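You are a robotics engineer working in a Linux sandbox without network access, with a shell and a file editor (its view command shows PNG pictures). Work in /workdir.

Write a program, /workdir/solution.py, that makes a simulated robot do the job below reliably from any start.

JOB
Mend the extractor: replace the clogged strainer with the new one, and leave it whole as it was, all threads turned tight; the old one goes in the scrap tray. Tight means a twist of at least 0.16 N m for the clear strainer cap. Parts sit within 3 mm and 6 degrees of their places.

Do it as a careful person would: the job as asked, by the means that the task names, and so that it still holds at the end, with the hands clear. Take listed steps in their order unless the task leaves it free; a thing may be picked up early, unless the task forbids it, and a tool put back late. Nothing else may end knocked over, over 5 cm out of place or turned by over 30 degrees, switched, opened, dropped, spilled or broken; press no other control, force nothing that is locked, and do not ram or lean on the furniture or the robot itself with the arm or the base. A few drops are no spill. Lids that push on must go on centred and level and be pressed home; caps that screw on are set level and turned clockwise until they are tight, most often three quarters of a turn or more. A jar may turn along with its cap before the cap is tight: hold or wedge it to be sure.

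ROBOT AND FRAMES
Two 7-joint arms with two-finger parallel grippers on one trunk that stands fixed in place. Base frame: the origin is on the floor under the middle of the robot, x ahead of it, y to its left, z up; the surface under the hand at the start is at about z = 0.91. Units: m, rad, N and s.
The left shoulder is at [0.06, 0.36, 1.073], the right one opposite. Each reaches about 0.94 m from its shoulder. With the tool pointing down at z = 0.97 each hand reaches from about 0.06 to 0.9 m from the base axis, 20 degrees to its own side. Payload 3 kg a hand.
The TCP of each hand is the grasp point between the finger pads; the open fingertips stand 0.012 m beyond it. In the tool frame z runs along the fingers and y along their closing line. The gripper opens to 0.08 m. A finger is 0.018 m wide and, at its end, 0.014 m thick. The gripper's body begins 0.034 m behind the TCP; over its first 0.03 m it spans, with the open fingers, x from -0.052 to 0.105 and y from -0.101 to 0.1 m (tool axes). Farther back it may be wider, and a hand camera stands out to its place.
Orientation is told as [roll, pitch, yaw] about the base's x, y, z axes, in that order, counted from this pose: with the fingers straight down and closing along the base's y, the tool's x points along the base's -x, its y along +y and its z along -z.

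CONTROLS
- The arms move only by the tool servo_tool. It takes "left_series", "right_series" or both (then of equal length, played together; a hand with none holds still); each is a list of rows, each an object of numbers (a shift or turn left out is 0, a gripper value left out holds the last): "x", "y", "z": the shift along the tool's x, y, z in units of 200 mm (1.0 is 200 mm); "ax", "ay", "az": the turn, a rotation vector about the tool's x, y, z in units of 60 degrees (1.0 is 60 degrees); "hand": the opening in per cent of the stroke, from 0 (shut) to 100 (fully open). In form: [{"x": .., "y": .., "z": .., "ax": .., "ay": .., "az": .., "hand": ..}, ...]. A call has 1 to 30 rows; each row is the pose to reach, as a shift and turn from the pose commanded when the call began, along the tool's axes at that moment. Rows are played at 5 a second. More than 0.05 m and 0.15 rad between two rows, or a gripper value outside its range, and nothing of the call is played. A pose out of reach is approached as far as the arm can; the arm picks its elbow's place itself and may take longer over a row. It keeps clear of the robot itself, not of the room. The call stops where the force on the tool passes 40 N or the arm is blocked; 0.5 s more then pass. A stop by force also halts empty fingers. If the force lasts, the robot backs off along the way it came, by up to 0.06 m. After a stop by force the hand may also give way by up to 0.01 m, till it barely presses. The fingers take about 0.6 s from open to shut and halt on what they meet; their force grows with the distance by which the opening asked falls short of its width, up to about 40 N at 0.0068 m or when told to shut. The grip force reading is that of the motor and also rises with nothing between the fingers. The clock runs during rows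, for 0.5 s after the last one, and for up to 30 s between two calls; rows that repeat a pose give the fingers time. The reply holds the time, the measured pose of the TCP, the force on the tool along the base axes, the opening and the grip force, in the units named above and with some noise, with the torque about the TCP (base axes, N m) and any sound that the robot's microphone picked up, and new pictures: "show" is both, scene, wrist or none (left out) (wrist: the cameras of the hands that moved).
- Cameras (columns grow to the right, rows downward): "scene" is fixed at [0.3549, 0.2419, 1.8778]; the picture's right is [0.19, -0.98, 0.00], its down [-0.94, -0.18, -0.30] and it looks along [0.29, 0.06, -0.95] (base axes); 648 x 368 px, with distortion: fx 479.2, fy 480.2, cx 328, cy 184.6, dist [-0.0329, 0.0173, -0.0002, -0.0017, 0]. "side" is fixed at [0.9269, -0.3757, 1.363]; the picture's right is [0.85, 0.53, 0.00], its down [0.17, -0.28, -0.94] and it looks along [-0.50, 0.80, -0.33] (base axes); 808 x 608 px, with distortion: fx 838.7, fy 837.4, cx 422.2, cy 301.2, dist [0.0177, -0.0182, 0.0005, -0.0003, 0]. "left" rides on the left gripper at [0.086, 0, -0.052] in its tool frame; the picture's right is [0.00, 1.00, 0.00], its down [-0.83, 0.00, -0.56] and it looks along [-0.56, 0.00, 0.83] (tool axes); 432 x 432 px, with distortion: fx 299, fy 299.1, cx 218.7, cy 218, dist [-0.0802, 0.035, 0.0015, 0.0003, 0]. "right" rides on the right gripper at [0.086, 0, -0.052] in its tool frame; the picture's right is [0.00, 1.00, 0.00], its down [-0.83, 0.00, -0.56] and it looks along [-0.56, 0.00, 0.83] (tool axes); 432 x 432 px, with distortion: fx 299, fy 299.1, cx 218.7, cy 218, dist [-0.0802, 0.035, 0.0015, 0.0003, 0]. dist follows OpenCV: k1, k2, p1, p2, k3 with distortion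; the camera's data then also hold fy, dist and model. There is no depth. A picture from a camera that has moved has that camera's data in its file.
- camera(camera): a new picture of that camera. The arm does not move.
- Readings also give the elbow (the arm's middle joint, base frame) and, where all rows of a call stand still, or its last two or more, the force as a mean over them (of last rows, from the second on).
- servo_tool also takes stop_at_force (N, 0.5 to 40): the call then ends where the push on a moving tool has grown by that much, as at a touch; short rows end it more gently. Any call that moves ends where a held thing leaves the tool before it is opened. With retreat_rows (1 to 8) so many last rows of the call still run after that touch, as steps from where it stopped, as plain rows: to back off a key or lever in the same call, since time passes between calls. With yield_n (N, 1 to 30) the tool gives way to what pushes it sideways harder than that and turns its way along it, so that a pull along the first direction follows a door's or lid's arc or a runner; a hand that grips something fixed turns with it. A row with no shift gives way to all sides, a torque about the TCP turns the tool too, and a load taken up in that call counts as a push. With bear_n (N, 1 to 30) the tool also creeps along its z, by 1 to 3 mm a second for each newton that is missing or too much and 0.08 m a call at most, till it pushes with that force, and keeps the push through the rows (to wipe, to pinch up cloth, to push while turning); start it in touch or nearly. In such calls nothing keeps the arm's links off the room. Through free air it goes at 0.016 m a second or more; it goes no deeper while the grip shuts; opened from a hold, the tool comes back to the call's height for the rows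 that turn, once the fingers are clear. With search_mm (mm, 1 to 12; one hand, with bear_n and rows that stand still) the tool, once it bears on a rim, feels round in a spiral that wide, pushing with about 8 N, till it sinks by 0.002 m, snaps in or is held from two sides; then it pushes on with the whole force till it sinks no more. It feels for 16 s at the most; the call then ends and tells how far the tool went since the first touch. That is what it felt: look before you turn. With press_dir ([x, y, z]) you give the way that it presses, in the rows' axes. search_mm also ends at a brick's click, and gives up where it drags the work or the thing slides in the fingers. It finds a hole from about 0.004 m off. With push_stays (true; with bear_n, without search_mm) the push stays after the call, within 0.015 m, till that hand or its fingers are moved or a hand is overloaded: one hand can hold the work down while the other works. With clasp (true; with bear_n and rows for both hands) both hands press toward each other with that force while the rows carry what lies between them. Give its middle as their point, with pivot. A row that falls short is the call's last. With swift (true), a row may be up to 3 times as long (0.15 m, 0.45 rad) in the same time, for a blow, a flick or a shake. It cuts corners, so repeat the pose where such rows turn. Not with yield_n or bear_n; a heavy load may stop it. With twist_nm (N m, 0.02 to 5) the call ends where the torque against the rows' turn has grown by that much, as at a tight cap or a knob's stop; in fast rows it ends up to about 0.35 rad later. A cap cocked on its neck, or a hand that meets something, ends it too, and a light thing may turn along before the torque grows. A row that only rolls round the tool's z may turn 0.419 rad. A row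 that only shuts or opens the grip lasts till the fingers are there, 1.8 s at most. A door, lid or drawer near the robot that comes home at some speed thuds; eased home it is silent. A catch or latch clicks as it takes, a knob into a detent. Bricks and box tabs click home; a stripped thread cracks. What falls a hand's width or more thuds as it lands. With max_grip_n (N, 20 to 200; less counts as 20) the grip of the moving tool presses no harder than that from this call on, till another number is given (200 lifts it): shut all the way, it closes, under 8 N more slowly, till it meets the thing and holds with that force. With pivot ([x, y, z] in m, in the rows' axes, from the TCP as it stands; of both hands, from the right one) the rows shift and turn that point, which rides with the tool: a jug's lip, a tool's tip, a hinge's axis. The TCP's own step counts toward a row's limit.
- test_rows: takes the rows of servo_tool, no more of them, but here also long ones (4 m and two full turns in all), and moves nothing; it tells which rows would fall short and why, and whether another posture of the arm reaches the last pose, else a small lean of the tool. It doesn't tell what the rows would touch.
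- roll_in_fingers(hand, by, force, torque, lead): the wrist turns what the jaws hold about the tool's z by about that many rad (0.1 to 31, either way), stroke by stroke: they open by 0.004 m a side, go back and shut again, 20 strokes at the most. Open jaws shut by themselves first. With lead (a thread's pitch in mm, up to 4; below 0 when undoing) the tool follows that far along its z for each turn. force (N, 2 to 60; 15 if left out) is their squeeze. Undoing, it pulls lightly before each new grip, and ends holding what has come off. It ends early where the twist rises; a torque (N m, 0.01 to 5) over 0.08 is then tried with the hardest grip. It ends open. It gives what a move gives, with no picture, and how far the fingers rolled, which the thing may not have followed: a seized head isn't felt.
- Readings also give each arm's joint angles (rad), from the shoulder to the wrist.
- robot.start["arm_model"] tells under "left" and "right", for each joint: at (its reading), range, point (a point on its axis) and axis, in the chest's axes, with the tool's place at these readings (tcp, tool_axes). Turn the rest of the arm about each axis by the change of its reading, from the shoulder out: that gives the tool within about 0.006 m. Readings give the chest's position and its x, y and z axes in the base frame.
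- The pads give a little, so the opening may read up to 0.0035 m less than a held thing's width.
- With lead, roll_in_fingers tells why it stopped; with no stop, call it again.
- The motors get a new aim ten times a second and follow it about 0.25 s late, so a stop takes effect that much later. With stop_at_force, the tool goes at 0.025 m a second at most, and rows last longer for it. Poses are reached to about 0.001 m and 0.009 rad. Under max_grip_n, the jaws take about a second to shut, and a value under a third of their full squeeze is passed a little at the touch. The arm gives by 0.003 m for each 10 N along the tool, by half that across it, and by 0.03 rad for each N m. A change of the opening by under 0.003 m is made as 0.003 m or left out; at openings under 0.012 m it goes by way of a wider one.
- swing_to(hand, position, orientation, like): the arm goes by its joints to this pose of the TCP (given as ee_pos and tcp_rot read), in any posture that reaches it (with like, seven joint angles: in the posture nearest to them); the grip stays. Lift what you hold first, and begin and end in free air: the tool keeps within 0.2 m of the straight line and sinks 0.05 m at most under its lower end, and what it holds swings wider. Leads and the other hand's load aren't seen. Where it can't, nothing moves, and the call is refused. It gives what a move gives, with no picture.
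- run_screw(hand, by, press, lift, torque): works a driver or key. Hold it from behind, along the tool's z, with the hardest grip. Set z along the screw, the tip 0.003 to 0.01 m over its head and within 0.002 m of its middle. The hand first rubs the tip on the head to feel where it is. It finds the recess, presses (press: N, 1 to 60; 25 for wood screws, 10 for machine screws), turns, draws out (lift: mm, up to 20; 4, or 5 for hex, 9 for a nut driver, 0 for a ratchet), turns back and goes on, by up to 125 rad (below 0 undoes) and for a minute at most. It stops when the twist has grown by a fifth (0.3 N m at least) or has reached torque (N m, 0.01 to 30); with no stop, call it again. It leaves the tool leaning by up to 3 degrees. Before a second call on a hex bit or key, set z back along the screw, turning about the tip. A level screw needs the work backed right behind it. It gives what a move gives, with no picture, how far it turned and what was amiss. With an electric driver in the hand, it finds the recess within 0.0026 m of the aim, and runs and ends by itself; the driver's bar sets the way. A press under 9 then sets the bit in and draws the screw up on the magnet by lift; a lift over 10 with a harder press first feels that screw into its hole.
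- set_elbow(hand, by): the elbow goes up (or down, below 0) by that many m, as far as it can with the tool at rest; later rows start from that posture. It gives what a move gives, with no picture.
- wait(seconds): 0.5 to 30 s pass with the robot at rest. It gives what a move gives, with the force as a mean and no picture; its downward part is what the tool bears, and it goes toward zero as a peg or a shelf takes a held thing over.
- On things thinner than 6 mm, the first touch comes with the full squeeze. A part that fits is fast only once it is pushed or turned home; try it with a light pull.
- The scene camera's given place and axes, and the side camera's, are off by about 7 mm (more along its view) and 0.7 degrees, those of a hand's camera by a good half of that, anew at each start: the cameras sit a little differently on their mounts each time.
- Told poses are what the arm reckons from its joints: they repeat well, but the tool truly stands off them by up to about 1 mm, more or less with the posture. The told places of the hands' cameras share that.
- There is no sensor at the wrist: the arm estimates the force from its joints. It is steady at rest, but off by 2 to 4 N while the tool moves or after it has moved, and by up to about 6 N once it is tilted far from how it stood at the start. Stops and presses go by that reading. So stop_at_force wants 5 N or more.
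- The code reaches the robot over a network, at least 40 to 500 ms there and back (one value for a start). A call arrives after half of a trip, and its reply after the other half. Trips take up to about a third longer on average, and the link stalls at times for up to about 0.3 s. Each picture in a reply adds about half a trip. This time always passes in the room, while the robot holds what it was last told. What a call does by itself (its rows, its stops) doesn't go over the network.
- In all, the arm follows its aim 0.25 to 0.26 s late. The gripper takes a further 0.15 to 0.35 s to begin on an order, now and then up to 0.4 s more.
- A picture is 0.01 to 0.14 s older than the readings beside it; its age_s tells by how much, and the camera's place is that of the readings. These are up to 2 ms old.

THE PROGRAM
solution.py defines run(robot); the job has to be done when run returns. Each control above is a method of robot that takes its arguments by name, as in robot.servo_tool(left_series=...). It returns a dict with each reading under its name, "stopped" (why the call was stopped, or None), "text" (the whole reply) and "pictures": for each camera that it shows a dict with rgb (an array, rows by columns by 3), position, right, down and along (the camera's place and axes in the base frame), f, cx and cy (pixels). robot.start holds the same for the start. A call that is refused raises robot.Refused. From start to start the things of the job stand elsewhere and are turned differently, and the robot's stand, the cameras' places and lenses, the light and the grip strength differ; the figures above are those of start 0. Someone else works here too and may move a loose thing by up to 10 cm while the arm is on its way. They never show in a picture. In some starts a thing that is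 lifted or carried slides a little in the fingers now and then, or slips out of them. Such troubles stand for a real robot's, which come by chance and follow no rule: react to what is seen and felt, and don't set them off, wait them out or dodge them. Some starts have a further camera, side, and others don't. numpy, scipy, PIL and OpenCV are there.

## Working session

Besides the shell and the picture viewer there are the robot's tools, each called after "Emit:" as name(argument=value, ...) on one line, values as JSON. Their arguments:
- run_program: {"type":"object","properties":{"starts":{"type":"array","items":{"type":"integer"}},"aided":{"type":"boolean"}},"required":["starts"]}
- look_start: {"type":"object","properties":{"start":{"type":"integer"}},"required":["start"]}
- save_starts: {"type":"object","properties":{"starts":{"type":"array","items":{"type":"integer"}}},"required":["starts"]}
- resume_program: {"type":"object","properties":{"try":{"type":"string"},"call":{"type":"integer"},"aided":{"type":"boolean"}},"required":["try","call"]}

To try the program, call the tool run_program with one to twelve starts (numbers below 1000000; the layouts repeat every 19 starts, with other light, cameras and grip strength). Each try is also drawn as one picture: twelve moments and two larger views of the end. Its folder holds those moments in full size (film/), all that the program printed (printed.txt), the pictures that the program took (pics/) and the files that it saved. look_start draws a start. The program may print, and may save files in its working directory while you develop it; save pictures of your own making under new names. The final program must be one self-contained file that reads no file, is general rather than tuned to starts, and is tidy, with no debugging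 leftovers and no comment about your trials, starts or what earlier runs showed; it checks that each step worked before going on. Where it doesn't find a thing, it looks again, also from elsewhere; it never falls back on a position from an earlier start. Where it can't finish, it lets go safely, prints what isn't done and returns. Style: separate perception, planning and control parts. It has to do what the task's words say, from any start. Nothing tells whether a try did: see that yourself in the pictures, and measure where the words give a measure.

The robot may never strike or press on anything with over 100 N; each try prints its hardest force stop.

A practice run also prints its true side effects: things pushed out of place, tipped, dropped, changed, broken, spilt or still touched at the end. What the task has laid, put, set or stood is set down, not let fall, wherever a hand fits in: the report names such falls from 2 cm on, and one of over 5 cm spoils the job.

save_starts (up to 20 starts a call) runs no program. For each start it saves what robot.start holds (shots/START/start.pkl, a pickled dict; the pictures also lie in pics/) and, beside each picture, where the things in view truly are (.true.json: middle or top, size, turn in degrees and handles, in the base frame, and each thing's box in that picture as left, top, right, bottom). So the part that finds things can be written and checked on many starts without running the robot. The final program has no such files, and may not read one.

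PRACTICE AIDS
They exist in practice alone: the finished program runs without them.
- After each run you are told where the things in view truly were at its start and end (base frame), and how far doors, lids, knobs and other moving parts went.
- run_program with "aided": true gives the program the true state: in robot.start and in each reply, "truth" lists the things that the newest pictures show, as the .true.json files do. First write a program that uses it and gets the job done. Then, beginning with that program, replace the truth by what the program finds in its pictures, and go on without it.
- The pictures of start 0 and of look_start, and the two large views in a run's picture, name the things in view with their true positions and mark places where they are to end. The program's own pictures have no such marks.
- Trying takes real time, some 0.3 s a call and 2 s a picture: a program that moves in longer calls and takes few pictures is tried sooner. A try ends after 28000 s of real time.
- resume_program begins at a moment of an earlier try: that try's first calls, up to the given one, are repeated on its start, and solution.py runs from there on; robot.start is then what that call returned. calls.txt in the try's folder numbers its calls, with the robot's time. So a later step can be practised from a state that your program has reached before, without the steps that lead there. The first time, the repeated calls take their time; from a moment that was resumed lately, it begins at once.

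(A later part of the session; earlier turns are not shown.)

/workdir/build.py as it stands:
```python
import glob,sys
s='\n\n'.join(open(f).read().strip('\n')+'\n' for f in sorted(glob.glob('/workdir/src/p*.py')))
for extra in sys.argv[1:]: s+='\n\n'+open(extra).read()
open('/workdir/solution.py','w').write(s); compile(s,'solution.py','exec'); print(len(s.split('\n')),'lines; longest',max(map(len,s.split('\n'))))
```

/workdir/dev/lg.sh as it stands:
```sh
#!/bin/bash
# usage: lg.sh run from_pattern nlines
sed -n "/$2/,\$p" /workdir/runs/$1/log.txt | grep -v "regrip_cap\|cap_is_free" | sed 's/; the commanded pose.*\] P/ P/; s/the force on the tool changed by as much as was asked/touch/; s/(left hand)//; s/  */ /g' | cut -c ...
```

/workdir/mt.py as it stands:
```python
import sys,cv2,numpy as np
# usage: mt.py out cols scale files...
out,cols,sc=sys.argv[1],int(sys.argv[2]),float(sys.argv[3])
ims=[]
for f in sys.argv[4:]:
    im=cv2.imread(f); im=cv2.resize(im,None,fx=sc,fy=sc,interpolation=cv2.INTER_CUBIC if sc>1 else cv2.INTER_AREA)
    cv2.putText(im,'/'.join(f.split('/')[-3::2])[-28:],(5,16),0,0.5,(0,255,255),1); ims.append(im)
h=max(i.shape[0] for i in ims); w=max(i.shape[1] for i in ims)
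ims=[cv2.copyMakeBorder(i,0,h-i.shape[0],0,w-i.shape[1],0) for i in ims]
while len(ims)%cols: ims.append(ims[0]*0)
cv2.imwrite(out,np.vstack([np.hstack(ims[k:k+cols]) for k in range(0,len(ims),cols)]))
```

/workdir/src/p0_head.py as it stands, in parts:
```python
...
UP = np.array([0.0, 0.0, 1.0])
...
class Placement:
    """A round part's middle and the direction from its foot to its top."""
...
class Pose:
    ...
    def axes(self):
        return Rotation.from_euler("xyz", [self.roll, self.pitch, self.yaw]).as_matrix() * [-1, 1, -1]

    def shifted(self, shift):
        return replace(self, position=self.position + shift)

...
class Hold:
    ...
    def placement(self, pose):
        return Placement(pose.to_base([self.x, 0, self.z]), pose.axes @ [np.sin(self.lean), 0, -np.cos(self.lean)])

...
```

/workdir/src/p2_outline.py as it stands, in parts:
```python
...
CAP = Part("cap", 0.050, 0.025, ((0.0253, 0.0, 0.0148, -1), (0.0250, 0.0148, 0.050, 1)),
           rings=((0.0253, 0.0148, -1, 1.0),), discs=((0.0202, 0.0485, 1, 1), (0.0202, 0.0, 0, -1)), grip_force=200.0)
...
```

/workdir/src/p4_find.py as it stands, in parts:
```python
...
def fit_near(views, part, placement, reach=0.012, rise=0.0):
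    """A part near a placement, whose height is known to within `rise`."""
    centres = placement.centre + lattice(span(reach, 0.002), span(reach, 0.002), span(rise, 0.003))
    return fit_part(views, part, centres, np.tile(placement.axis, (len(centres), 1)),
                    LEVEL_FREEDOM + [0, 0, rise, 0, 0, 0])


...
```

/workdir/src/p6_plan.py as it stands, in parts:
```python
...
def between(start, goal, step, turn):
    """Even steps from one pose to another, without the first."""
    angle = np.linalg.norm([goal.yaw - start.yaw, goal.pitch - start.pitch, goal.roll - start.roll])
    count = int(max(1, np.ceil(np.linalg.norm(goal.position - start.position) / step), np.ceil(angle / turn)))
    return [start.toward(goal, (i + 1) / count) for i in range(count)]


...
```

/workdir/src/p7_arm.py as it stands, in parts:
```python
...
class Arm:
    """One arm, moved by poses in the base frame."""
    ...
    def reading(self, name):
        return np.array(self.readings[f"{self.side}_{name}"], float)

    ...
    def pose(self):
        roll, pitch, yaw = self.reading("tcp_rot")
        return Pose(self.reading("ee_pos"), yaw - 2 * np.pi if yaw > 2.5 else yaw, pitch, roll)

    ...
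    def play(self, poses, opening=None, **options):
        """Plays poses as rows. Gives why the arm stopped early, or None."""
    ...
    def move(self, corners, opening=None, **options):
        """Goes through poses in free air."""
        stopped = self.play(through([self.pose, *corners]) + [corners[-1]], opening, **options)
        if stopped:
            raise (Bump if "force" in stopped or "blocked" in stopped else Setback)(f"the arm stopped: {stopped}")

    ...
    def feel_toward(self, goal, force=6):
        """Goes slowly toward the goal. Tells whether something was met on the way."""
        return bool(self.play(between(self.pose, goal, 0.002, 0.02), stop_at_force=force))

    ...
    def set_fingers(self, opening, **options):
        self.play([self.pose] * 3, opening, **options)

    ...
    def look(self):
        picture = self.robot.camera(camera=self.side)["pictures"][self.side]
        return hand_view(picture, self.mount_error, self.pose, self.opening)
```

Emit:
run_program(starts=[311,312,313,314,315,316,317,318])

```text
start 311: the program ran to its end; ended at 701 s after 309 calls; force stops 0; side effects: none; picture: runs/020_start311/film.png
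truly, at the start (base frame, m): strainer middle [0.524, 0.306, 0.938], turned -30.0 degrees; clear strainer cap middle [0.63, 0.392, 1.02], turned -90.0 degrees; clogged strainer middle [0.63, 0.392, 1.013], turned -90.0 degrees; scrap top [0.645, 0.255, 0.914], turned -90.0 degrees; dirty beaker middle [0.78, -0.09, 0.946], turned -30.0 degrees; scrap tray middle [0.645, 0.255, 0.922], turned -90.0 degrees
truly, at the end (base frame, m): strainer middle [0.629, 0.392, 1.013], turned -24.0 degrees; clear strainer cap middle [0.629, 0.392, 1.02], turned -120.0 degrees; clogged strainer middle [0.642, 0.252, 0.942], turned -86.0 degrees; scrap top [0.645, 0.255, 0.914], turned -90.0 degrees; extractor middle [0.63, 0.435, 0.964], turned -91.0 degrees; scrap tray middle [0.645, 0.255, 0.922], turned -90.0 degrees; kitchen scale tare button middle [0.914, 0.365, 0.929], slid to -0.0 (shut 0.0, open 0.002); medium measuring cylinder middle [0.95, 0.18, 1.01], turned -90.0 degrees; top wide drawer middle [0.672, 0.225, 0.752], slid to 0.0 (shut 0.0, open 0.42); kitchen scale middle [1.0, 0.42, 0.919], turned -90.0 degrees
truly, parts that move: kitchen scale tare button slides from 0 (shut) to 2 (open) mm: -0 at the start, -0 to -0 on the way, -0 at the end; top wide drawer slides from 0 (shut) to 420 (open) mm: 0 at the start, 0 to 0 on the way, 0 at the end
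PLAN {3: 0.15} ex0
Setback: the cap is not where it was.
Setback: forced drop.
Setback: the cap is not where it was.
The extractor is mended.

start 312: the program ran to its end; ended at 738 s after 316 calls; force stops 0; side effects: none; picture: runs/020_start312/film.png
truly, at the start (base frame, m): strainer middle [0.628, 0.35, 0.938], turned -93.0 degrees; clear strainer cap middle [0.73, 0.392, 1.02], turned -90.0 degrees; clogged strainer middle [0.73, 0.392, 1.013], turned -90.0 degrees; scrap top [0.669, 0.19, 0.914], turned -44.0 degrees; extractor middle [0.73, 0.435, 0.964], turned -90.0 degrees; scrap tray middle [0.669, 0.19, 0.922], turned -44.0 degrees
truly, at the end (base frame, m): strainer middle [0.729, 0.392, 1.013], turned -98.0 degrees; clear strainer cap middle [0.729, 0.392, 1.02], turned -60.0 degrees; clogged strainer middle [0.665, 0.19, 0.942], turned -131.0 degrees; extractor middle [0.73, 0.435, 0.964], turned -90.0 degrees; scrap tray middle [0.669, 0.19, 0.922], turned -44.0 degrees; kitchen scale tare button middle [1.014, 0.365, 0.929], slid to -0.0 (shut 0.0, open 0.002); medium measuring cylinder middle [1.05, 0.18, 1.01], turned -90.0 degrees; top wide drawer middle [0.771, 0.225, 0.752], slid to 0.0 (shut 0.0, open 0.42); kitchen scale middle [1.1, 0.42, 0.919], turned -90.0 degrees
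truly, parts that move: kitchen scale tare button slides from 0 (shut) to 2 (open) mm: -0 at the start, -0 to -0 on the way, -0 at the end; top wide drawer slides from 0 (shut) to 420 (open) mm: 0 at the start, 0 to 0 on the way, 0 at the end; middle wide drawer slides from 0 (shut) to 420 (open) mm: 0 at the start, 0 to 0 on the way, 0 at the end
PLAN {3: 0.15} tray
Setback: the cap is not where it was.
Setback: forced drop.
Setback: the cap has to be taken anew.
The extractor is mended.

start 313: the program ran to its end; ended at 623 s after 243 calls; force stops 0; side effects: none; picture: runs/020_start313/film.png
truly, at the start (base frame, m): strainer middle [0.563, 0.304, 0.938], turned -124.0 degrees; clear strainer cap middle [0.68, 0.442, 1.02], turned -90.0 degrees; clogged strainer middle [0.68, 0.442, 1.013], turned -90.0 degrees; scrap top [0.661, 0.31, 0.914], turned -105.0 degrees; dirty beaker middle [0.83, -0.04, 0.946], turned -30.0 degrees; scrap tray middle [0.661, 0.31, 0.922], turned -105.0 degrees
truly, at the end (base frame, m): strainer middle [0.563, 0.304, 0.938], turned -124.0 degrees; clear strainer cap middle [0.806, 0.464, 0.935], turned -108.0 degrees; clogged strainer middle [0.679, 0.441, 1.013], turned -90.0 degrees; extractor middle [0.68, 0.484, 0.964], turned -90.0 degrees; scrap tray middle [0.661, 0.31, 0.922], turned -105.0 degrees; kitchen scale tare button middle [0.964, 0.415, 0.929], slid to -0.0 (shut 0.0, open 0.002); medium measuring cylinder middle [1.0, 0.23, 1.01], turned -90.0 degrees; kitchen scale middle [1.05, 0.47, 0.919], turned -90.0 degrees; top wide drawer middle [0.722, 0.275, 0.752], slid to 0.0 (shut 0.0, open 0.42); red-capped buffer bottle middle [1.15, 0.21, 0.979], turned -98.0 degrees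; dirty beaker middle [0.83, -0.04, 0.946], turned -30.0 degrees
truly, parts that move: kitchen scale tare button slides from 0 (shut) to 2 (open) mm: -0 at the start, -0 to -0 on the way, -0 at the end; top wide drawer slides from 0 (shut) to 420 (open) mm: 0 at the start, 0 to 0 on the way, 0 at the end
PLAN {1: 0.45} ex3
Setback: the cap is not where it was.
Setback: the fingers can't get round the cap.
Setback: the fingers can't get round the cap.
Setback: the fingers can't get round the cap.
Setback: the fingers can't get round the cap.
Setback: the fingers can't get round the cap.
Setback: the fingers can't get round the cap.
Setback: the fingers can't get round the cap.
Setback: the fingers can't get round the cap.
Setback: the fingers can't get round the cap.
Not done: taking the cap off; putting the clogged strainer in the tray; putting the new strainer in; screwing the cap on.

start 314: the program ran to its end; ended at 760 s after 364 calls; force stops 0; side effects: none; picture: runs/020_start314/film.png
truly, at the start (base frame, m): strainer middle [0.515, 0.299, 0.938], turned -125.0 degrees; clear strainer cap middle [0.63, 0.442, 1.02], turned -90.0 degrees; clogged strainer middle [0.63, 0.442, 1.013], turned -90.0 degrees; scrap top [0.645, 0.305, 0.914], turned -90.0 degrees; extractor middle [0.63, 0.485, 0.964], turned -90.0 degrees; dirty beaker middle [0.78, -0.04, 0.946], turned -30.0 degrees; scrap tray middle [0.645, 0.305, 0.922], turned -90.0 degrees
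truly, at the end (base frame, m): strainer middle [0.631, 0.441, 1.013], turned -125.0 degrees; clear strainer cap middle [0.63, 0.442, 1.02], turned -34.0 degrees; clogged strainer middle [0.643, 0.304, 0.942], turned -87.0 degrees; scrap top [0.645, 0.305, 0.914], turned -90.0 degrees; extractor middle [0.63, 0.485, 0.964], turned -90.0 degrees; scrap tray middle [0.645, 0.305, 0.922], turned -90.0 degrees; kitchen scale tare button middle [0.914, 0.415, 0.929], slid to -0.0 (shut 0.0, open 0.002); medium measuring cylinder middle [0.95, 0.23, 1.01], turned -90.0 degrees; top wide drawer middle [0.672, 0.275, 0.752], slid to 0.0 (shut 0.0, open 0.42); kitchen scale middle [1.0, 0.47, 0.919], turned -90.0 degrees
truly, parts that move: kitchen scale tare button slides from 0 (shut) to 2 (open) mm: -0 at the start, -0 to -0 on the way, -0 at the end; top wide drawer slides from 0 (shut) to 420 (open) mm: 0 at the start, 0 to 0 on the way, 0 at the end; middle wide drawer slides from 0 (shut) to 420 (open) mm: 0 at the start, 0 to 0 on the way, 0 at the end
PLAN {3: 0.25} ex0
Setback: the cap is not where it was.
Setback: the arm stopped: stopped in row 2 (left hand): the held thing left the tool; the commanded pose is now the measured one.
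Setback: forced drop.
Setback: the cap has to be taken anew.
The extractor is mended.

start 315: the program ran to its end; ended at 674 s after 303 calls; force stops 0; side effects: none; picture: runs/020_start315/film.png
truly, at the start (base frame, m): strainer middle [0.622, 0.25, 0.938], turned -68.0 degrees; clear strainer cap middle [0.73, 0.392, 1.02], turned -90.0 degrees; clogged strainer middle [0.73, 0.392, 1.013], turned -90.0 degrees; scrap top [0.73, 0.256, 0.914], turned 46.0 degrees; scrap tray middle [0.73, 0.256, 0.922], turned 46.0 degrees
truly, at the end (base frame, m): strainer middle [0.73, 0.392, 1.013], turned -63.0 degrees; clear strainer cap middle [0.73, 0.392, 1.02], turned -24.0 degrees; clogged strainer middle [0.728, 0.252, 0.942], turned -85.0 degrees; scrap top [0.73, 0.256, 0.914], turned 46.0 degrees; extractor middle [0.73, 0.435, 0.964], turned -90.0 degrees; scrap tray middle [0.73, 0.256, 0.922], turned 46.0 degrees; kitchen scale tare button middle [1.014, 0.365, 0.929], slid to -0.0 (shut 0.0, open 0.002); top wide drawer middle [0.772, 0.225, 0.752], slid to 0.0 (shut 0.0, open 0.42); kitchen scale middle [1.1, 0.42, 0.919], turned -90.0 degrees
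truly, parts that move: kitchen scale tare button slides from 0 (shut) to 2 (open) mm: -0 at the start, -0 to -0 on the way, -0 at the end; top wide drawer slides from 0 (shut) to 420 (open) mm: 0 at the start, 0 to 0 on the way, 0 at the end; middle wide drawer slides from 0 (shut) to 420 (open) mm: 0 at the start, 0 to 0 on the way, 0 at the end
PLAN {3: 0.1} tray
Setback: the cap is not where it was.
Setback: forced drop.
The extractor is mended.

start 316: the program ran to its end; ended at 579 s after 259 calls; force stops 0; side effects: none; picture: runs/020_start316/film.png
truly, at the start (base frame, m): strainer middle [0.309, 0.481, 0.938], turned 180.0 degrees; clear strainer cap middle [0.43, 0.492, 1.02], turned -90.0 degrees; clogged strainer middle [0.43, 0.492, 1.013], turned -90.0 degrees; scrap top [0.311, 0.337, 0.914], turned -158.0 degrees; dirty beaker middle [0.58, 0.01, 0.946], turned -30.0 degrees; extractor middle [0.43, 0.535, 0.964], turned -90.0 degrees; scrap tray middle [0.311, 0.337, 0.922], turned -158.0 degrees
truly, at the end (base frame, m): strainer middle [0.428, 0.492, 1.013], turned -176.0 degrees; clear strainer cap middle [0.429, 0.491, 1.02], turned -41.0 degrees; clogged strainer middle [0.311, 0.335, 0.942], turned -132.0 degrees; scrap top [0.311, 0.337, 0.914], turned -158.0 degrees; extractor middle [0.429, 0.534, 0.964], turned -91.0 degrees; scrap tray middle [0.311, 0.337, 0.922], turned -158.0 degrees; kitchen scale tare button middle [0.714, 0.465, 0.929], slid to -0.0 (shut 0.0, open 0.002); kitchen scale middle [0.8, 0.52, 0.919], turned -90.0 degrees
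truly, parts that move: kitchen scale tare button slides from 0 (shut) to 2 (open) mm: -0 at the start, -0 to -0 on the way, -0 at the end; middle wide drawer slides from 0 (shut) to 420 (open) mm: 0 at the start, 0 to 0 on the way, 0 at the end; top wide drawer slides from 0 (shut) to 420 (open) mm: 0 at the start, 0 to 0 on the way, 0 at the end
PLAN {2: 0.05} tray
Setback: forced drop.
The extractor is mended.

start 317: the program ran to its end; ended at 743 s after 328 calls; force stops 0; side effects: none; picture: runs/020_start317/film.png
truly, at the start (base frame, m): strainer middle [0.606, 0.339, 0.938], turned 9.0 degrees; clear strainer cap middle [0.73, 0.392, 1.02], turned -90.0 degrees; clogged strainer middle [0.73, 0.392, 1.013], turned -90.0 degrees; scrap top [0.745, 0.255, 0.914], turned -90.0 degrees
truly, at the end (base frame, m): strainer middle [0.728, 0.392, 1.013], turned 8.0 degrees; clear strainer cap middle [0.728, 0.391, 1.02], turned -140.0 degrees; clogged strainer middle [0.742, 0.252, 0.942], turned -83.0 degrees; scrap top [0.745, 0.255, 0.914], turned -90.0 degrees; extractor middle [0.729, 0.434, 0.964], turned -91.0 degrees; scrap tray middle [0.745, 0.255, 0.922], turned -90.0 degrees; kitchen scale tare button middle [1.014, 0.365, 0.929], slid to -0.0 (shut 0.0, open 0.002); medium measuring cylinder middle [1.05, 0.18, 1.01], turned -90.0 degrees; top wide drawer middle [0.772, 0.225, 0.752], slid to 0.0 (shut 0.0, open 0.42); kitchen scale middle [1.1, 0.42, 0.919], turned -90.0 degrees
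truly, parts that move: kitchen scale tare button slides from 0 (shut) to 2 (open) mm: -0 at the start, -0 to -0 on the way, -0 at the end; top wide drawer slides from 0 (shut) to 420 (open) mm: 0 at the start, 0 to 0 on the way, 0 at the end; middle wide drawer slides from 0 (shut) to 420 (open) mm: 0 at the start, 0 to 0 on the way, 0 at the end
PLAN {3: 0.25, 1: 0.0} None
Setback: forced drop.
Setback: forced drop.
Setback: the cap has to be taken anew.
The extractor is mended.

start 318: the program ran to its end; ended at 767 s after 292 calls; force stops 0; side effects: none; picture: runs/020_start318/film.png
truly, at the start (base frame, m): strainer middle [0.599, 0.389, 0.938], turned 163.0 degrees; clear strainer cap middle [0.73, 0.392, 1.02], turned -90.0 degrees; clogged strainer middle [0.73, 0.392, 1.013], turned -90.0 degrees; scrap top [0.676, 0.235, 0.914], turned 107.0 degrees; extractor middle [0.73, 0.435, 0.964], turned -90.0 degrees
truly, at the end (base frame, m): strainer middle [0.627, 0.344, 0.924], turned 145.0 degrees; clear strainer cap middle [0.809, 0.276, 0.935], turned -27.0 degrees; clogged strainer middle [0.674, 0.233, 0.942], turned -143.0 degrees; scrap top [0.676, 0.235, 0.914], turned 107.0 degrees; scrap tray middle [0.676, 0.235, 0.922], turned 107.0 degrees; extractor middle [0.73, 0.435, 0.964], turned -90.0 degrees; top wide drawer middle [0.771, 0.225, 0.752], slid to 0.0 (shut 0.0, open 0.42); kitchen scale tare button middle [1.014, 0.365, 0.929], slid to -0.0 (shut 0.0, open 0.002); medium measuring cylinder middle [1.05, 0.18, 1.01], turned -90.0 degrees
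truly, parts that move: kitchen scale tare button slides from 0 (shut) to 2 (open) mm: -0 at the start, -0 to -0 on the way, -0 at the end; top wide drawer slides from 0 (shut) to 420 (open) mm: 0 at the start, 0 to 0 on the way, 0 at the end; middle wide drawer slides from 0 (shut) to 420 (open) mm: 0 at the start, 0 to 0 on the way, 0 at the end
PLAN {2: 0.45} ex3
Setback: forced drop.
Setback: the fingers can't get round the new strainer.
Setback: the fingers can't get round the new strainer.
Setback: the fingers can't get round the new strainer.
Setback: the fingers can't get round the new strainer.
Setback: the fingers can't get round the new strainer.
Setback: the fingers can't get round the new strainer.
Setback: the fingers can't get round the new strainer.
Setback: the fingers can't get round the new strainer.
Setback: the fingers can't get round the new strainer.
Setback: the fingers can't get round the new strainer.
Setback: the fingers can't get round the new strainer.
Not done: putting the new strainer in; screwing the cap on.
```

```bash
cd /workdir; dev/lg.sh 020_start313 "free_spots" 32 190 | grep -v "find_tray\|find_extr\|check_hold"; echo; dev/lg.sh 020_start318 "FORCED DROP" 16 190 | grep -v "find_tray\|find_extr"; python3 mt.py v/a.png 2 1 $(ls runs/020_start313/pics/*left.png | tail -4 | head -1) $(ls runs/020_start313/pics/*left.png | tail -2 | head -1) $(ls runs/020_start318/pics/*left.png | tail -4 | head -1) $(ls runs/020_start318/pics/*left.png | tail -2 | head -1)
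```

```text
 169.0 free_spots cap -> [8: [0.5475 0.4424] [0.5475 0.5224]] (0s)
 169.0 set_down_poses cap -> [51: P([0.5475 0.4424 0.9501] y0.00 p0.00) P([0.7115 0.1744 0.9501] y0.30 p0.00)] (1s)
 169.0 first_reached -> P([0.5475 0.4424 0.9501] y0.00 p0.00) | P([0.68 0.4417 1.0822] y1.50 p-0.01) w 0.0494 F [ 1.3 2.6 -0.8] Tz 0.08 hold 0.0000 0.0140 0.000 foot 0.1321 (1s)
 181.2 fit_held cap -> S(0.83 [0.5464 0.4411 0.9667] tilt 0 az -99) (1s)
 189.4 stop stopped in row 21 : touch P([0.5488 0.4423 0.9528] y0.00 p0.00) [ 1.4 0.1 -0.1]
 189.4 lower -> -0.0005 | P([0.5488 0.4423 0.9528] y0.00 p0.00) w 0.0494 F [ 1.4 0.1 -0.1] Tz -0.05 hold 0.0013 0.0171 0.003 foot -0.0005 (24s)
 192.0 release -> None | P([0.5486 0.4424 1.0076] y0.00 p0.00) w 0.0745 F [ 1.1 2.2 -2.6] Tz -0.09 (3s)
 192.0 fit_near cap -> S(0.12 [0.5555 0.4301 0.9361] tilt 0 az -83) (0s)
 194.4 recover -> None | P([0.5486 0.4424 1.0073] y0.00 p0.00) w 0.0745 F [ 1. 2.1 -2.6] Tz -0.10 (2s)
 211.2 search_part cap -> [0: ] (24s)
 211.2 search_part cap -> [4: S(0.68 [0.6755 0.4454 1.0114] tilt 90 az 46) S(0.55 [0.734 0.4688 0.9359] tilt 90 az 30)] (16s)
 250.0 search_part cap -> [0: ] (45s)
 275.5 search_part cap -> [0: ] (29s)
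 297.4 search_part cap -> [5: S(0.64 [0.6748 0.4385 1.0107] tilt 90 az 51) S(0.57 [0.6739 0.4368 1.0108] tilt 0 az 147)] (8s)
 314.5 search_part cap -> [1: S(0.81 [0.8056 0.4646 0.9362] tilt 90 az -18)] (41s)
 314.5 grasps cap -> [0: ] (0s)
 314.5 first_reached -> None | P([0.7992 0.3676 1.08 ] y1.50 p-0.25) w 0.0802 F [ 0.4 1.1 -0.5] Tz 0.18 (0s)
 314.5 grasps cap -> [0: ] (0s)
 314.5 first_reached -> None | P([0.7992 0.3676 1.08 ] y1.50 p-0.25) w 0.0802 F [ 0.4 1.1 -0.5] Tz 0.18 (0s)
 314.5 end_grasps cap -> [0: ] (0s)
 314.5 first_reached -> None | P([0.7992 0.3676 1.08 ] y1.50 p-0.25) w 0.0802 F [ 0.4 1.1 -0.5] Tz 0.18 (0s)
 314.5 end_grasps cap -> [0: ] (0s)
 314.5 first_reached -> None | P([0.7992 0.3676 1.08 ] y1.50 p-0.25) w 0.0802 F [ 0.4 1.1 -0.5] Tz 0.18 (0s)
 337.1 recover -> None | P([0.7992 0.3676 1.0802] y1.50 p-0.25) w 0.0802 F [ 0.5 1.1 -0.5] Tz 0.21 (11s)
 351.6 search_part cap -> [1: S(0.81 [0.8058 0.4648 0.9356] tilt 90 az -18)] (42s)
 351.6 grasps cap -> [0: ] (0s)

 275.2 FORCED DROP new strainer 0.45 P([0.6495 0.3896 1.0575] y0.08 p0.00)
 281.2 recover -> None | P([0.6495 0.3897 1.0576] y0.08 p0.00) w 0.0504 F [-0.9 -0.4 0.9] Tz 0.00 (2s)
 302.2 search_part new strainer -> [2: S(0.74 [0.6274 0.3428 0.9247] tilt 90 az -124) S(0.72 [0.6274 0.3428 0.9246] tilt 90 az 56)] (54s)
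 332.1 search_part new strainer -> [2: S(0.82 [0.6271 0.3429 0.9243] tilt 90 az -124) S(0.78 [0.6271 0.3428 0.9243] tilt 90 az 56)] (23s)
 332.1 grasps new strainer -> [0: ] (0s)
 332.1 first_reached -> None | P([0.6399 0.2912 1.0275] y1.80 p-0.25) w 0.0801 F [ 1.3 -0.7 0.7] Tz -0.07 (0s)
 332.1 grasps new strainer -> [0: ] (0s)
 332.1 first_reached -> None | P([0.6399 0.2912 1.0275] y1.80 p-0.25) w 0.0801 F [ 1.3 -0.7 0.7] Tz -0.07 (0s)
 332.1 end_grasps new strainer -> [0: ] (0s)
 332.1 first_reached -> None | P([0.6399 0.2912 1.0275] y1.80 p-0.25) w 0.0801 F [ 1.3 -0.7 0.7] Tz -0.07 (0s)
 332.1 end_grasps new strainer -> [0: ] (0s)
 332.1 first_reached -> None | P([0.6399 0.2912 1.0275] y1.80 p-0.25) w 0.0801 F [ 1.3 -0.7 0.7] Tz -0.07 (0s)
 348.4 recover -> None | P([0.6398 0.2913 1.0274] y1.80 p-0.25) w 0.0801 F [ 1.2 -0.6 0.7] Tz -0.06 (8s)
```

View /workdir/v/a.png

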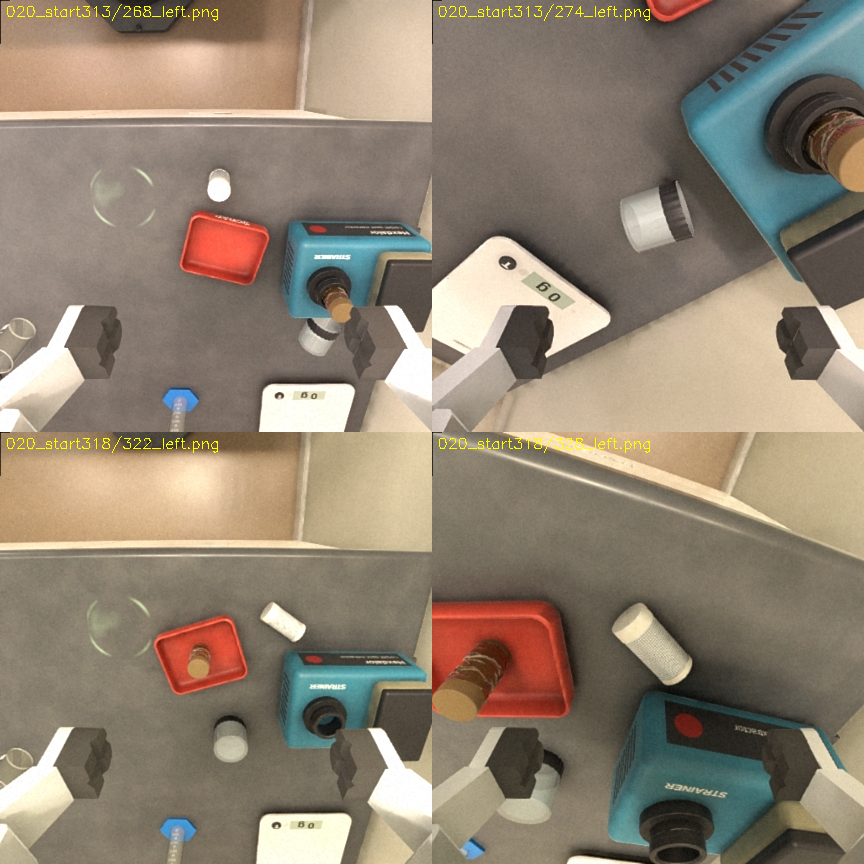

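```bash
cd /workdir; awk '$2>165 && $2<200' runs/020_start313/calls.txt | tr '\n' ';'; ls runs/020_start313/film; ls runs/020_start313/pics/*.png | sed -n '12,22p' | tr '\n' ' '; sed -n '/grip cap/,/recover/p' runs/020_start313/log.txt | grep -v "regrip" | tail -16 | sed 's/  */ /g' | cut -c1-220
```

```text
83 165.3 s servo_tool;84 167.3 s servo_tool;85 169.0 s servo_tool;86 169.9 s test_rows;87 181.2 s servo_tool;88 181.3 s camera;89 183.6 s servo_tool;90 184.6 s servo_tool;91 189.4 s servo_tool;92 190.8 s servo_tool;93 192.0 s servo_tool;94 192.1 s camera;95 194.4 s wait;96 194.6 s test_rows;97 198.0 s servo_tool;98 198.1 s camera;99 198.5 s test_rows;00_0s.png
01_24s.png
02_43s.png
03_74s.png
04_94s.png
05_125s.png
06_154s.png
07_202s.png
08_293s.png
09_407s.png
10_517s.png
11_623s.png
runs/020_start313/pics/019_left.png runs/020_start313/pics/022_left.png runs/020_start313/pics/026_left.png runs/020_start313/pics/030_left.png runs/020_start313/pics/034_left.png runs/020_start313/pics/036_left.png runs/020_start313/pics/043_left.png runs/020_start313/pics/110_left.png runs/020_start313/pics/117_left.png runs/020_start313/pics/121_left.png runs/020_start313/pics/125_left.png -0.01 86.8 cap_is_free -> False | P([0.6797 0.4428 1.0368] y1.50 p-0.00) w 0.0490 F [1.1 3.9 0. ] Tz -0.01 hold 0.0000 0.0140 0.000 foot 0.0867 (3s)
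0.00 106.8 cap_is_free -> False | P([0.6794 0.4428 1.0386] y1.50 p-0.00) w 0.0490 F [ 3.4 3.3 -1.4] Tz 0.00 hold 0.0000 0.0140 0.000 foot 0.0885 (3s)
 126.6 cap_is_free -> False | P([0.6795 0.4431 1.0408] y1.51 p-0.00) w 0.0490 F [ 0.8 4.5 -0.9] Tz 0.02 hold 0.0000 0.0140 0.000 foot 0.0907 (3s)
 146.6 cap_is_free -> False | P([0.6795 0.4429 1.0429] y1.51 p0.00) w 0.0490 F [-1.4 3.9 -0.3] Tz 0.09 hold 0.0000 0.0140 0.000 foot 0.0928 (3s)
 165.3 cap_is_free -> True | P([0.6798 0.4412 1.0478] y1.50 p-0.01) w 0.0494 F [ 0. 1.8 -1.7] Tz -0.06 hold 0.0000 0.0140 0.000 foot 0.0977 (1s)
 169.0 lift -> None | P([0.68 0.4417 1.0822] y1.50 p-0.01) w 0.0494 F [ 1.3 2.6 -0.8] Tz 0.08 hold 0.0000 0.0140 0.000 foot 0.1321 (3s)
 169.0 free_spots cap -> [8: [0.5475 0.4424] [0.5475 0.5224]] (0s)
 169.0 set_down_poses cap -> [51: P([0.5475 0.4424 0.9501] y0.00 p0.00) P([0.7115 0.1744 0.9501] y0.30 p0.00)] (1s)
 169.0 first_reached -> P([0.5475 0.4424 0.9501] y0.00 p0.00) | P([0.68 0.4417 1.0822] y1.50 p-0.01) w 0.0494 F [ 1.3 2.6 -0.8] Tz 0.08 hold 0.0000 0.0140 0.000 foot 0.1321 (1s)
 181.2 fit_held cap -> S(0.83 [0.5464 0.4411 0.9667] tilt 0 az -99) (1s)
 181.2 check_hold -> view | P([0.5478 0.4416 0.9838] y0.00 p0.00) w 0.0494 F [2. 0.6 1.2] Tz 0.01 hold 0.0013 0.0171 0.003 foot 0.0305 (2s)
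 189.4 stop stopped in row 21 (left hand): the force on the tool changed by as much as was asked; the commanded pose now lies on the row's line, as far along as the tool got [] P([0.5488 0.4423 0.9528] y0.00 p0.00) [ 1.4
 189.4 lower -> -0.0005 | P([0.5488 0.4423 0.9528] y0.00 p0.00) w 0.0494 F [ 1.4 0.1 -0.1] Tz -0.05 hold 0.0013 0.0171 0.003 foot -0.0005 (24s)
 192.0 release -> None | P([0.5486 0.4424 1.0076] y0.00 p0.00) w 0.0745 F [ 1.1 2.2 -2.6] Tz -0.09 (3s)
 192.0 fit_near cap -> S(0.12 [0.5555 0.4301 0.9361] tilt 0 az -83) (0s)
 194.4 recover -> None | P([0.5486 0.4424 1.0073] y0.00 p0.00) w 0.0745 F [ 1. 2.1 -2.6] Tz -0.10 (2s)
```

```bash
cd /workdir; P=runs/020_start313; python3 mt.py v/a.png 3 1 $P/pics/110_left.png $P/pics/117_left.png $P/pics/121_left.png; python3 mt.py v/b.png 2 0.7 $P/film/06_154s.png $P/film/07_202s.png; python3 - <<'E'
import cv2,numpy as np
a,b=cv2.imread('/workdir/v/a.png'),cv2.imread('/workdir/v/b.png'); w=max(a.shape[1],b.shape[1])
cv2.imwrite('/workdir/v/a.png',np.vstack([np.pad(x,((0,0),(0,w-x.shape[1]),(0,0))) for x in (a,b)]))
E
```

```text
(no output)
```

View /workdir/v/a.png

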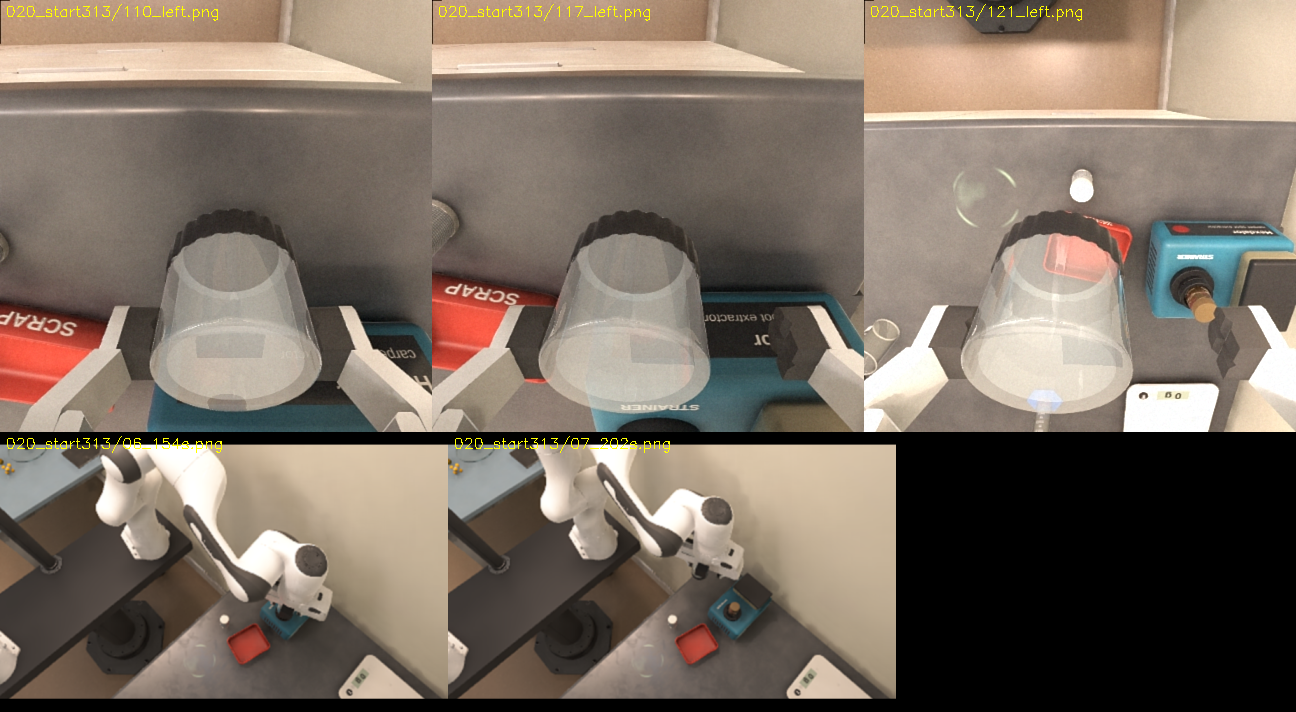

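```bash
cd /workdir; for s in 312 315; do grep -B2 -m1 "recover" runs/020_start$s/log.txt | cut -c1-110; done; cat > dev/x_stuck.py <<'E'
def run(robot):
    arm = Arm(robot, 'left'); p0 = arm.pose
    def see(tag):
        v = arm.look(); p = arm.pose
        best = max((fit_near([v], CAP, Placement(np.array([p.position[0], p.position[1], z]), UP), reach=.024) for z in {.936, round(p.position[2] - .0171, 3)}), key=lambda s: s.score)
        print(tag, p.position.round(4), 'w %.4f' % arm.opening, arm.reading('contact_force'), 'S %.2f' % best.score, ((best.placement.centre - p.position) @ p.axes).round(4))
    see('start')
    side = p0.axes[:, 1]
    arm.feel_toward(p0.shifted(-.004 * UP), force=8); see('down4')
    arm.move([arm.pose.shifted(-.005 * side)]); see('side')
    arm.move([arm.pose.shifted(.005 * side)]); 
    arm.set_fingers(0.0, max_grip_n=20); see('regrip')
    arm.set_fingers(.074); see('open')
    arm.move([arm.pose.shifted(.01 * UP)]); see('up')
E
python3 build.py dev/x_stuck.py
```

```text
 302.0 first_reached  -> P([0.5892 0.4097 0.9498] y0.20 p0.00) | P([0.7293 0.3898 1.0849] y0.20 p0.00) w 0.050
 306.5 fit_near cap -> S(0.13 [0.5957 0.4119 0.9358] tilt 0 az 114)  (1s)
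 309.1 recover  -> None | P([0.5894 0.4107 1.0251] y0.19 p0.00) w 0.0738 F [ 0.5 -0.6  0.5] Tz -0.10  (1s)
 314.6 fit_near cap -> S(0.82 [0.6017 0.3388 0.9353] tilt 0 az 15)  (1s)
 317.0 fit_near cap -> S(0.09 [0.611  0.327  0.9352] tilt 0 az -3)  (1s)
 319.7 recover  -> None | P([0.6016 0.339  0.9825] y0.20 p-0.09) w 0.0738 F [-0.3 -1.4 -0.9] Tz -0.21  (1s)
1736 lines; longest 184
```

Emit:
resume_program(try="020_start313", call=92)

```text
start 313: the program ran to its end; ended at 201 s after 12 calls; force stops 0; side effects: ex cap is still touched; picture: runs/021_start313/film.png
truly, at the start (base frame, m): strainer middle [0.563, 0.304, 0.938], turned -124.0 degrees; clear strainer cap middle [0.68, 0.442, 1.02], turned -90.0 degrees; clogged strainer middle [0.68, 0.442, 1.013], turned -90.0 degrees; scrap top [0.661, 0.31, 0.914], turned -105.0 degrees; dirty beaker middle [0.83, -0.04, 0.946], turned -30.0 degrees; scrap tray middle [0.661, 0.31, 0.922], turned -105.0 degrees
truly, at the end (base frame, m): strainer middle [0.563, 0.304, 0.938], turned -124.0 degrees; clear strainer cap middle [0.548, 0.43, 0.945], turned -124.0 degrees; clogged strainer middle [0.679, 0.441, 1.013], turned -90.0 degrees; scrap top [0.661, 0.31, 0.914], turned -105.0 degrees; extractor middle [0.68, 0.484, 0.964], turned -90.0 degrees; scrap tray middle [0.661, 0.31, 0.922], turned -105.0 degrees; top wide drawer middle [0.722, 0.275, 0.752], slid to 0.0 (shut 0.0, open 0.42); kitchen scale tare button middle [0.964, 0.415, 0.929], slid to -0.0 (shut 0.0, open 0.002)
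truly, parts that move: kitchen scale tare button slides from 0 (shut) to 2 (open) mm: -0 at the start, -0 to -0 on the way, -0 at the end; top wide drawer slides from 0 (shut) to 420 (open) mm: 0 at the start, 0 to 0 on the way, 0 at the end
start [0.5487 0.4423 0.9526] w 0.0745 [1.3 0.2 0.3] S 0.78 [ 0.0009 -0.0075  0.0179]
down4 [0.5491 0.442  0.9524] w 0.0745 [ 1.6  0.5 -0.2] S 0.78 [ 0.0009 -0.0077  0.0181]
side [0.5489 0.4373 0.9526] w 0.0745 [0.9 1.3 0. ] S 0.79 [ 0.0008 -0.0077  0.0179]
regrip [0.5489 0.4422 0.9527] w 0.0494 [ 1.   0.  -0.5] S 0.73 [0.0011 0.005  0.018 ]
open [0.5489 0.4422 0.9527] w 0.0745 [ 1.   0.1 -0.6] S 0.79 [ 0.0011 -0.0074  0.018 ]
up [0.549  0.4422 0.9624] w 0.0745 [ 0.5  0.6 -2.8] S 0.83 [ 0.0012 -0.0076  0.0182]
```

```bash
cd /workdir; cat > dev/x_stuck.py <<'E'
def run(robot):
    arm = Arm(robot, 'left'); p0 = arm.pose
    def see(tag):
        v = arm.look(); p = arm.pose
        best = max((fit_near([v], CAP, Placement(np.array([p.position[0], p.position[1], z]), UP), reach=.024) for z in {.936, round(p.position[2] - .0171, 3)}), key=lambda s: s.score)
        print(tag, p.position.round(4), 'w %.4f' % arm.opening, arm.reading('contact_force'), 'S %.2f' % best.score, ((best.placement.centre - p.position) @ p.axes).round(4))
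    side = p0.axes[:, 1]
    for f in (14, 22, 32):
        r = arm.play(between(arm.pose, p0.shifted(-.012 * UP), .001, .1), stop_at_force=f); print(r and r[:60], arm.pose.position, arm.reading('contact_force'))
        arm.move([arm.pose.shifted(-.004 * side + .001 * UP)]); see('side %d' % f)
        arm.move([arm.pose.shifted(.004 * side)])
E
python3 build.py dev/x_stuck.py
```

```text
1733 lines; longest 184
```

Emit:
resume_program(try="020_start313", call=92)

```text
start 313: the program ran to its end; ended at 207 s after 12 calls; force stops 0; side effects: none; picture: runs/022_start313/film.png
truly, at the start (base frame, m): strainer middle [0.563, 0.304, 0.938], turned -124.0 degrees; clear strainer cap middle [0.68, 0.442, 1.02], turned -90.0 degrees; clogged strainer middle [0.68, 0.442, 1.013], turned -90.0 degrees; scrap top [0.661, 0.31, 0.914], turned -105.0 degrees; dirty beaker middle [0.83, -0.04, 0.946], turned -30.0 degrees; scrap tray middle [0.661, 0.31, 0.922], turned -105.0 degrees
truly, at the end (base frame, m): strainer middle [0.563, 0.304, 0.938], turned -124.0 degrees; clear strainer cap middle [0.549, 0.43, 0.935], turned -124.0 degrees; clogged strainer middle [0.679, 0.441, 1.013], turned -90.0 degrees; scrap top [0.661, 0.31, 0.914], turned -105.0 degrees; extractor middle [0.68, 0.484, 0.964], turned -90.0 degrees; scrap tray middle [0.661, 0.31, 0.922], turned -105.0 degrees; top wide drawer middle [0.722, 0.275, 0.752], slid to 0.0 (shut 0.0, open 0.42); kitchen scale tare button middle [0.964, 0.415, 0.929], slid to -0.0 (shut 0.0, open 0.002)
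truly, parts that move: top wide drawer slides from 0 (shut) to 420 (open) mm: 0 at the start, 0 to 0 on the way, 0 at the end; kitchen scale tare button slides from 0 (shut) to 2 (open) mm: -0 at the start, -0 to -0 on the way, -0 at the end
stopped in row 9 (left hand): the force on the tool changed  [0.5495 0.4424 0.9524] [ 1.4  1.5 -0.1]
side 14 [0.5497 0.4381 0.9529] w 0.0745 [ 1.   1.8 -0.4] S 0.78 [ 0.0012 -0.0076  0.0183]
stopped in row 13 (left hand): the force on the tool changed [0.5494 0.4429 0.9522] [ 0.4  1.2 -1. ]
side 22 [0.5487 0.4381 0.9524] w 0.0745 [-0.4  1.5 -1.8] S 0.79 [ 0.0009 -0.0066  0.0168]
None [0.5485 0.4423 0.9404] [-0.2  0.6  0.4]
side 32 [0.5483 0.4389 0.9412] w 0.0745 [ 0.6  1.5 -0.7] S 0.75 [-0.0001 -0.0038  0.0074]
```

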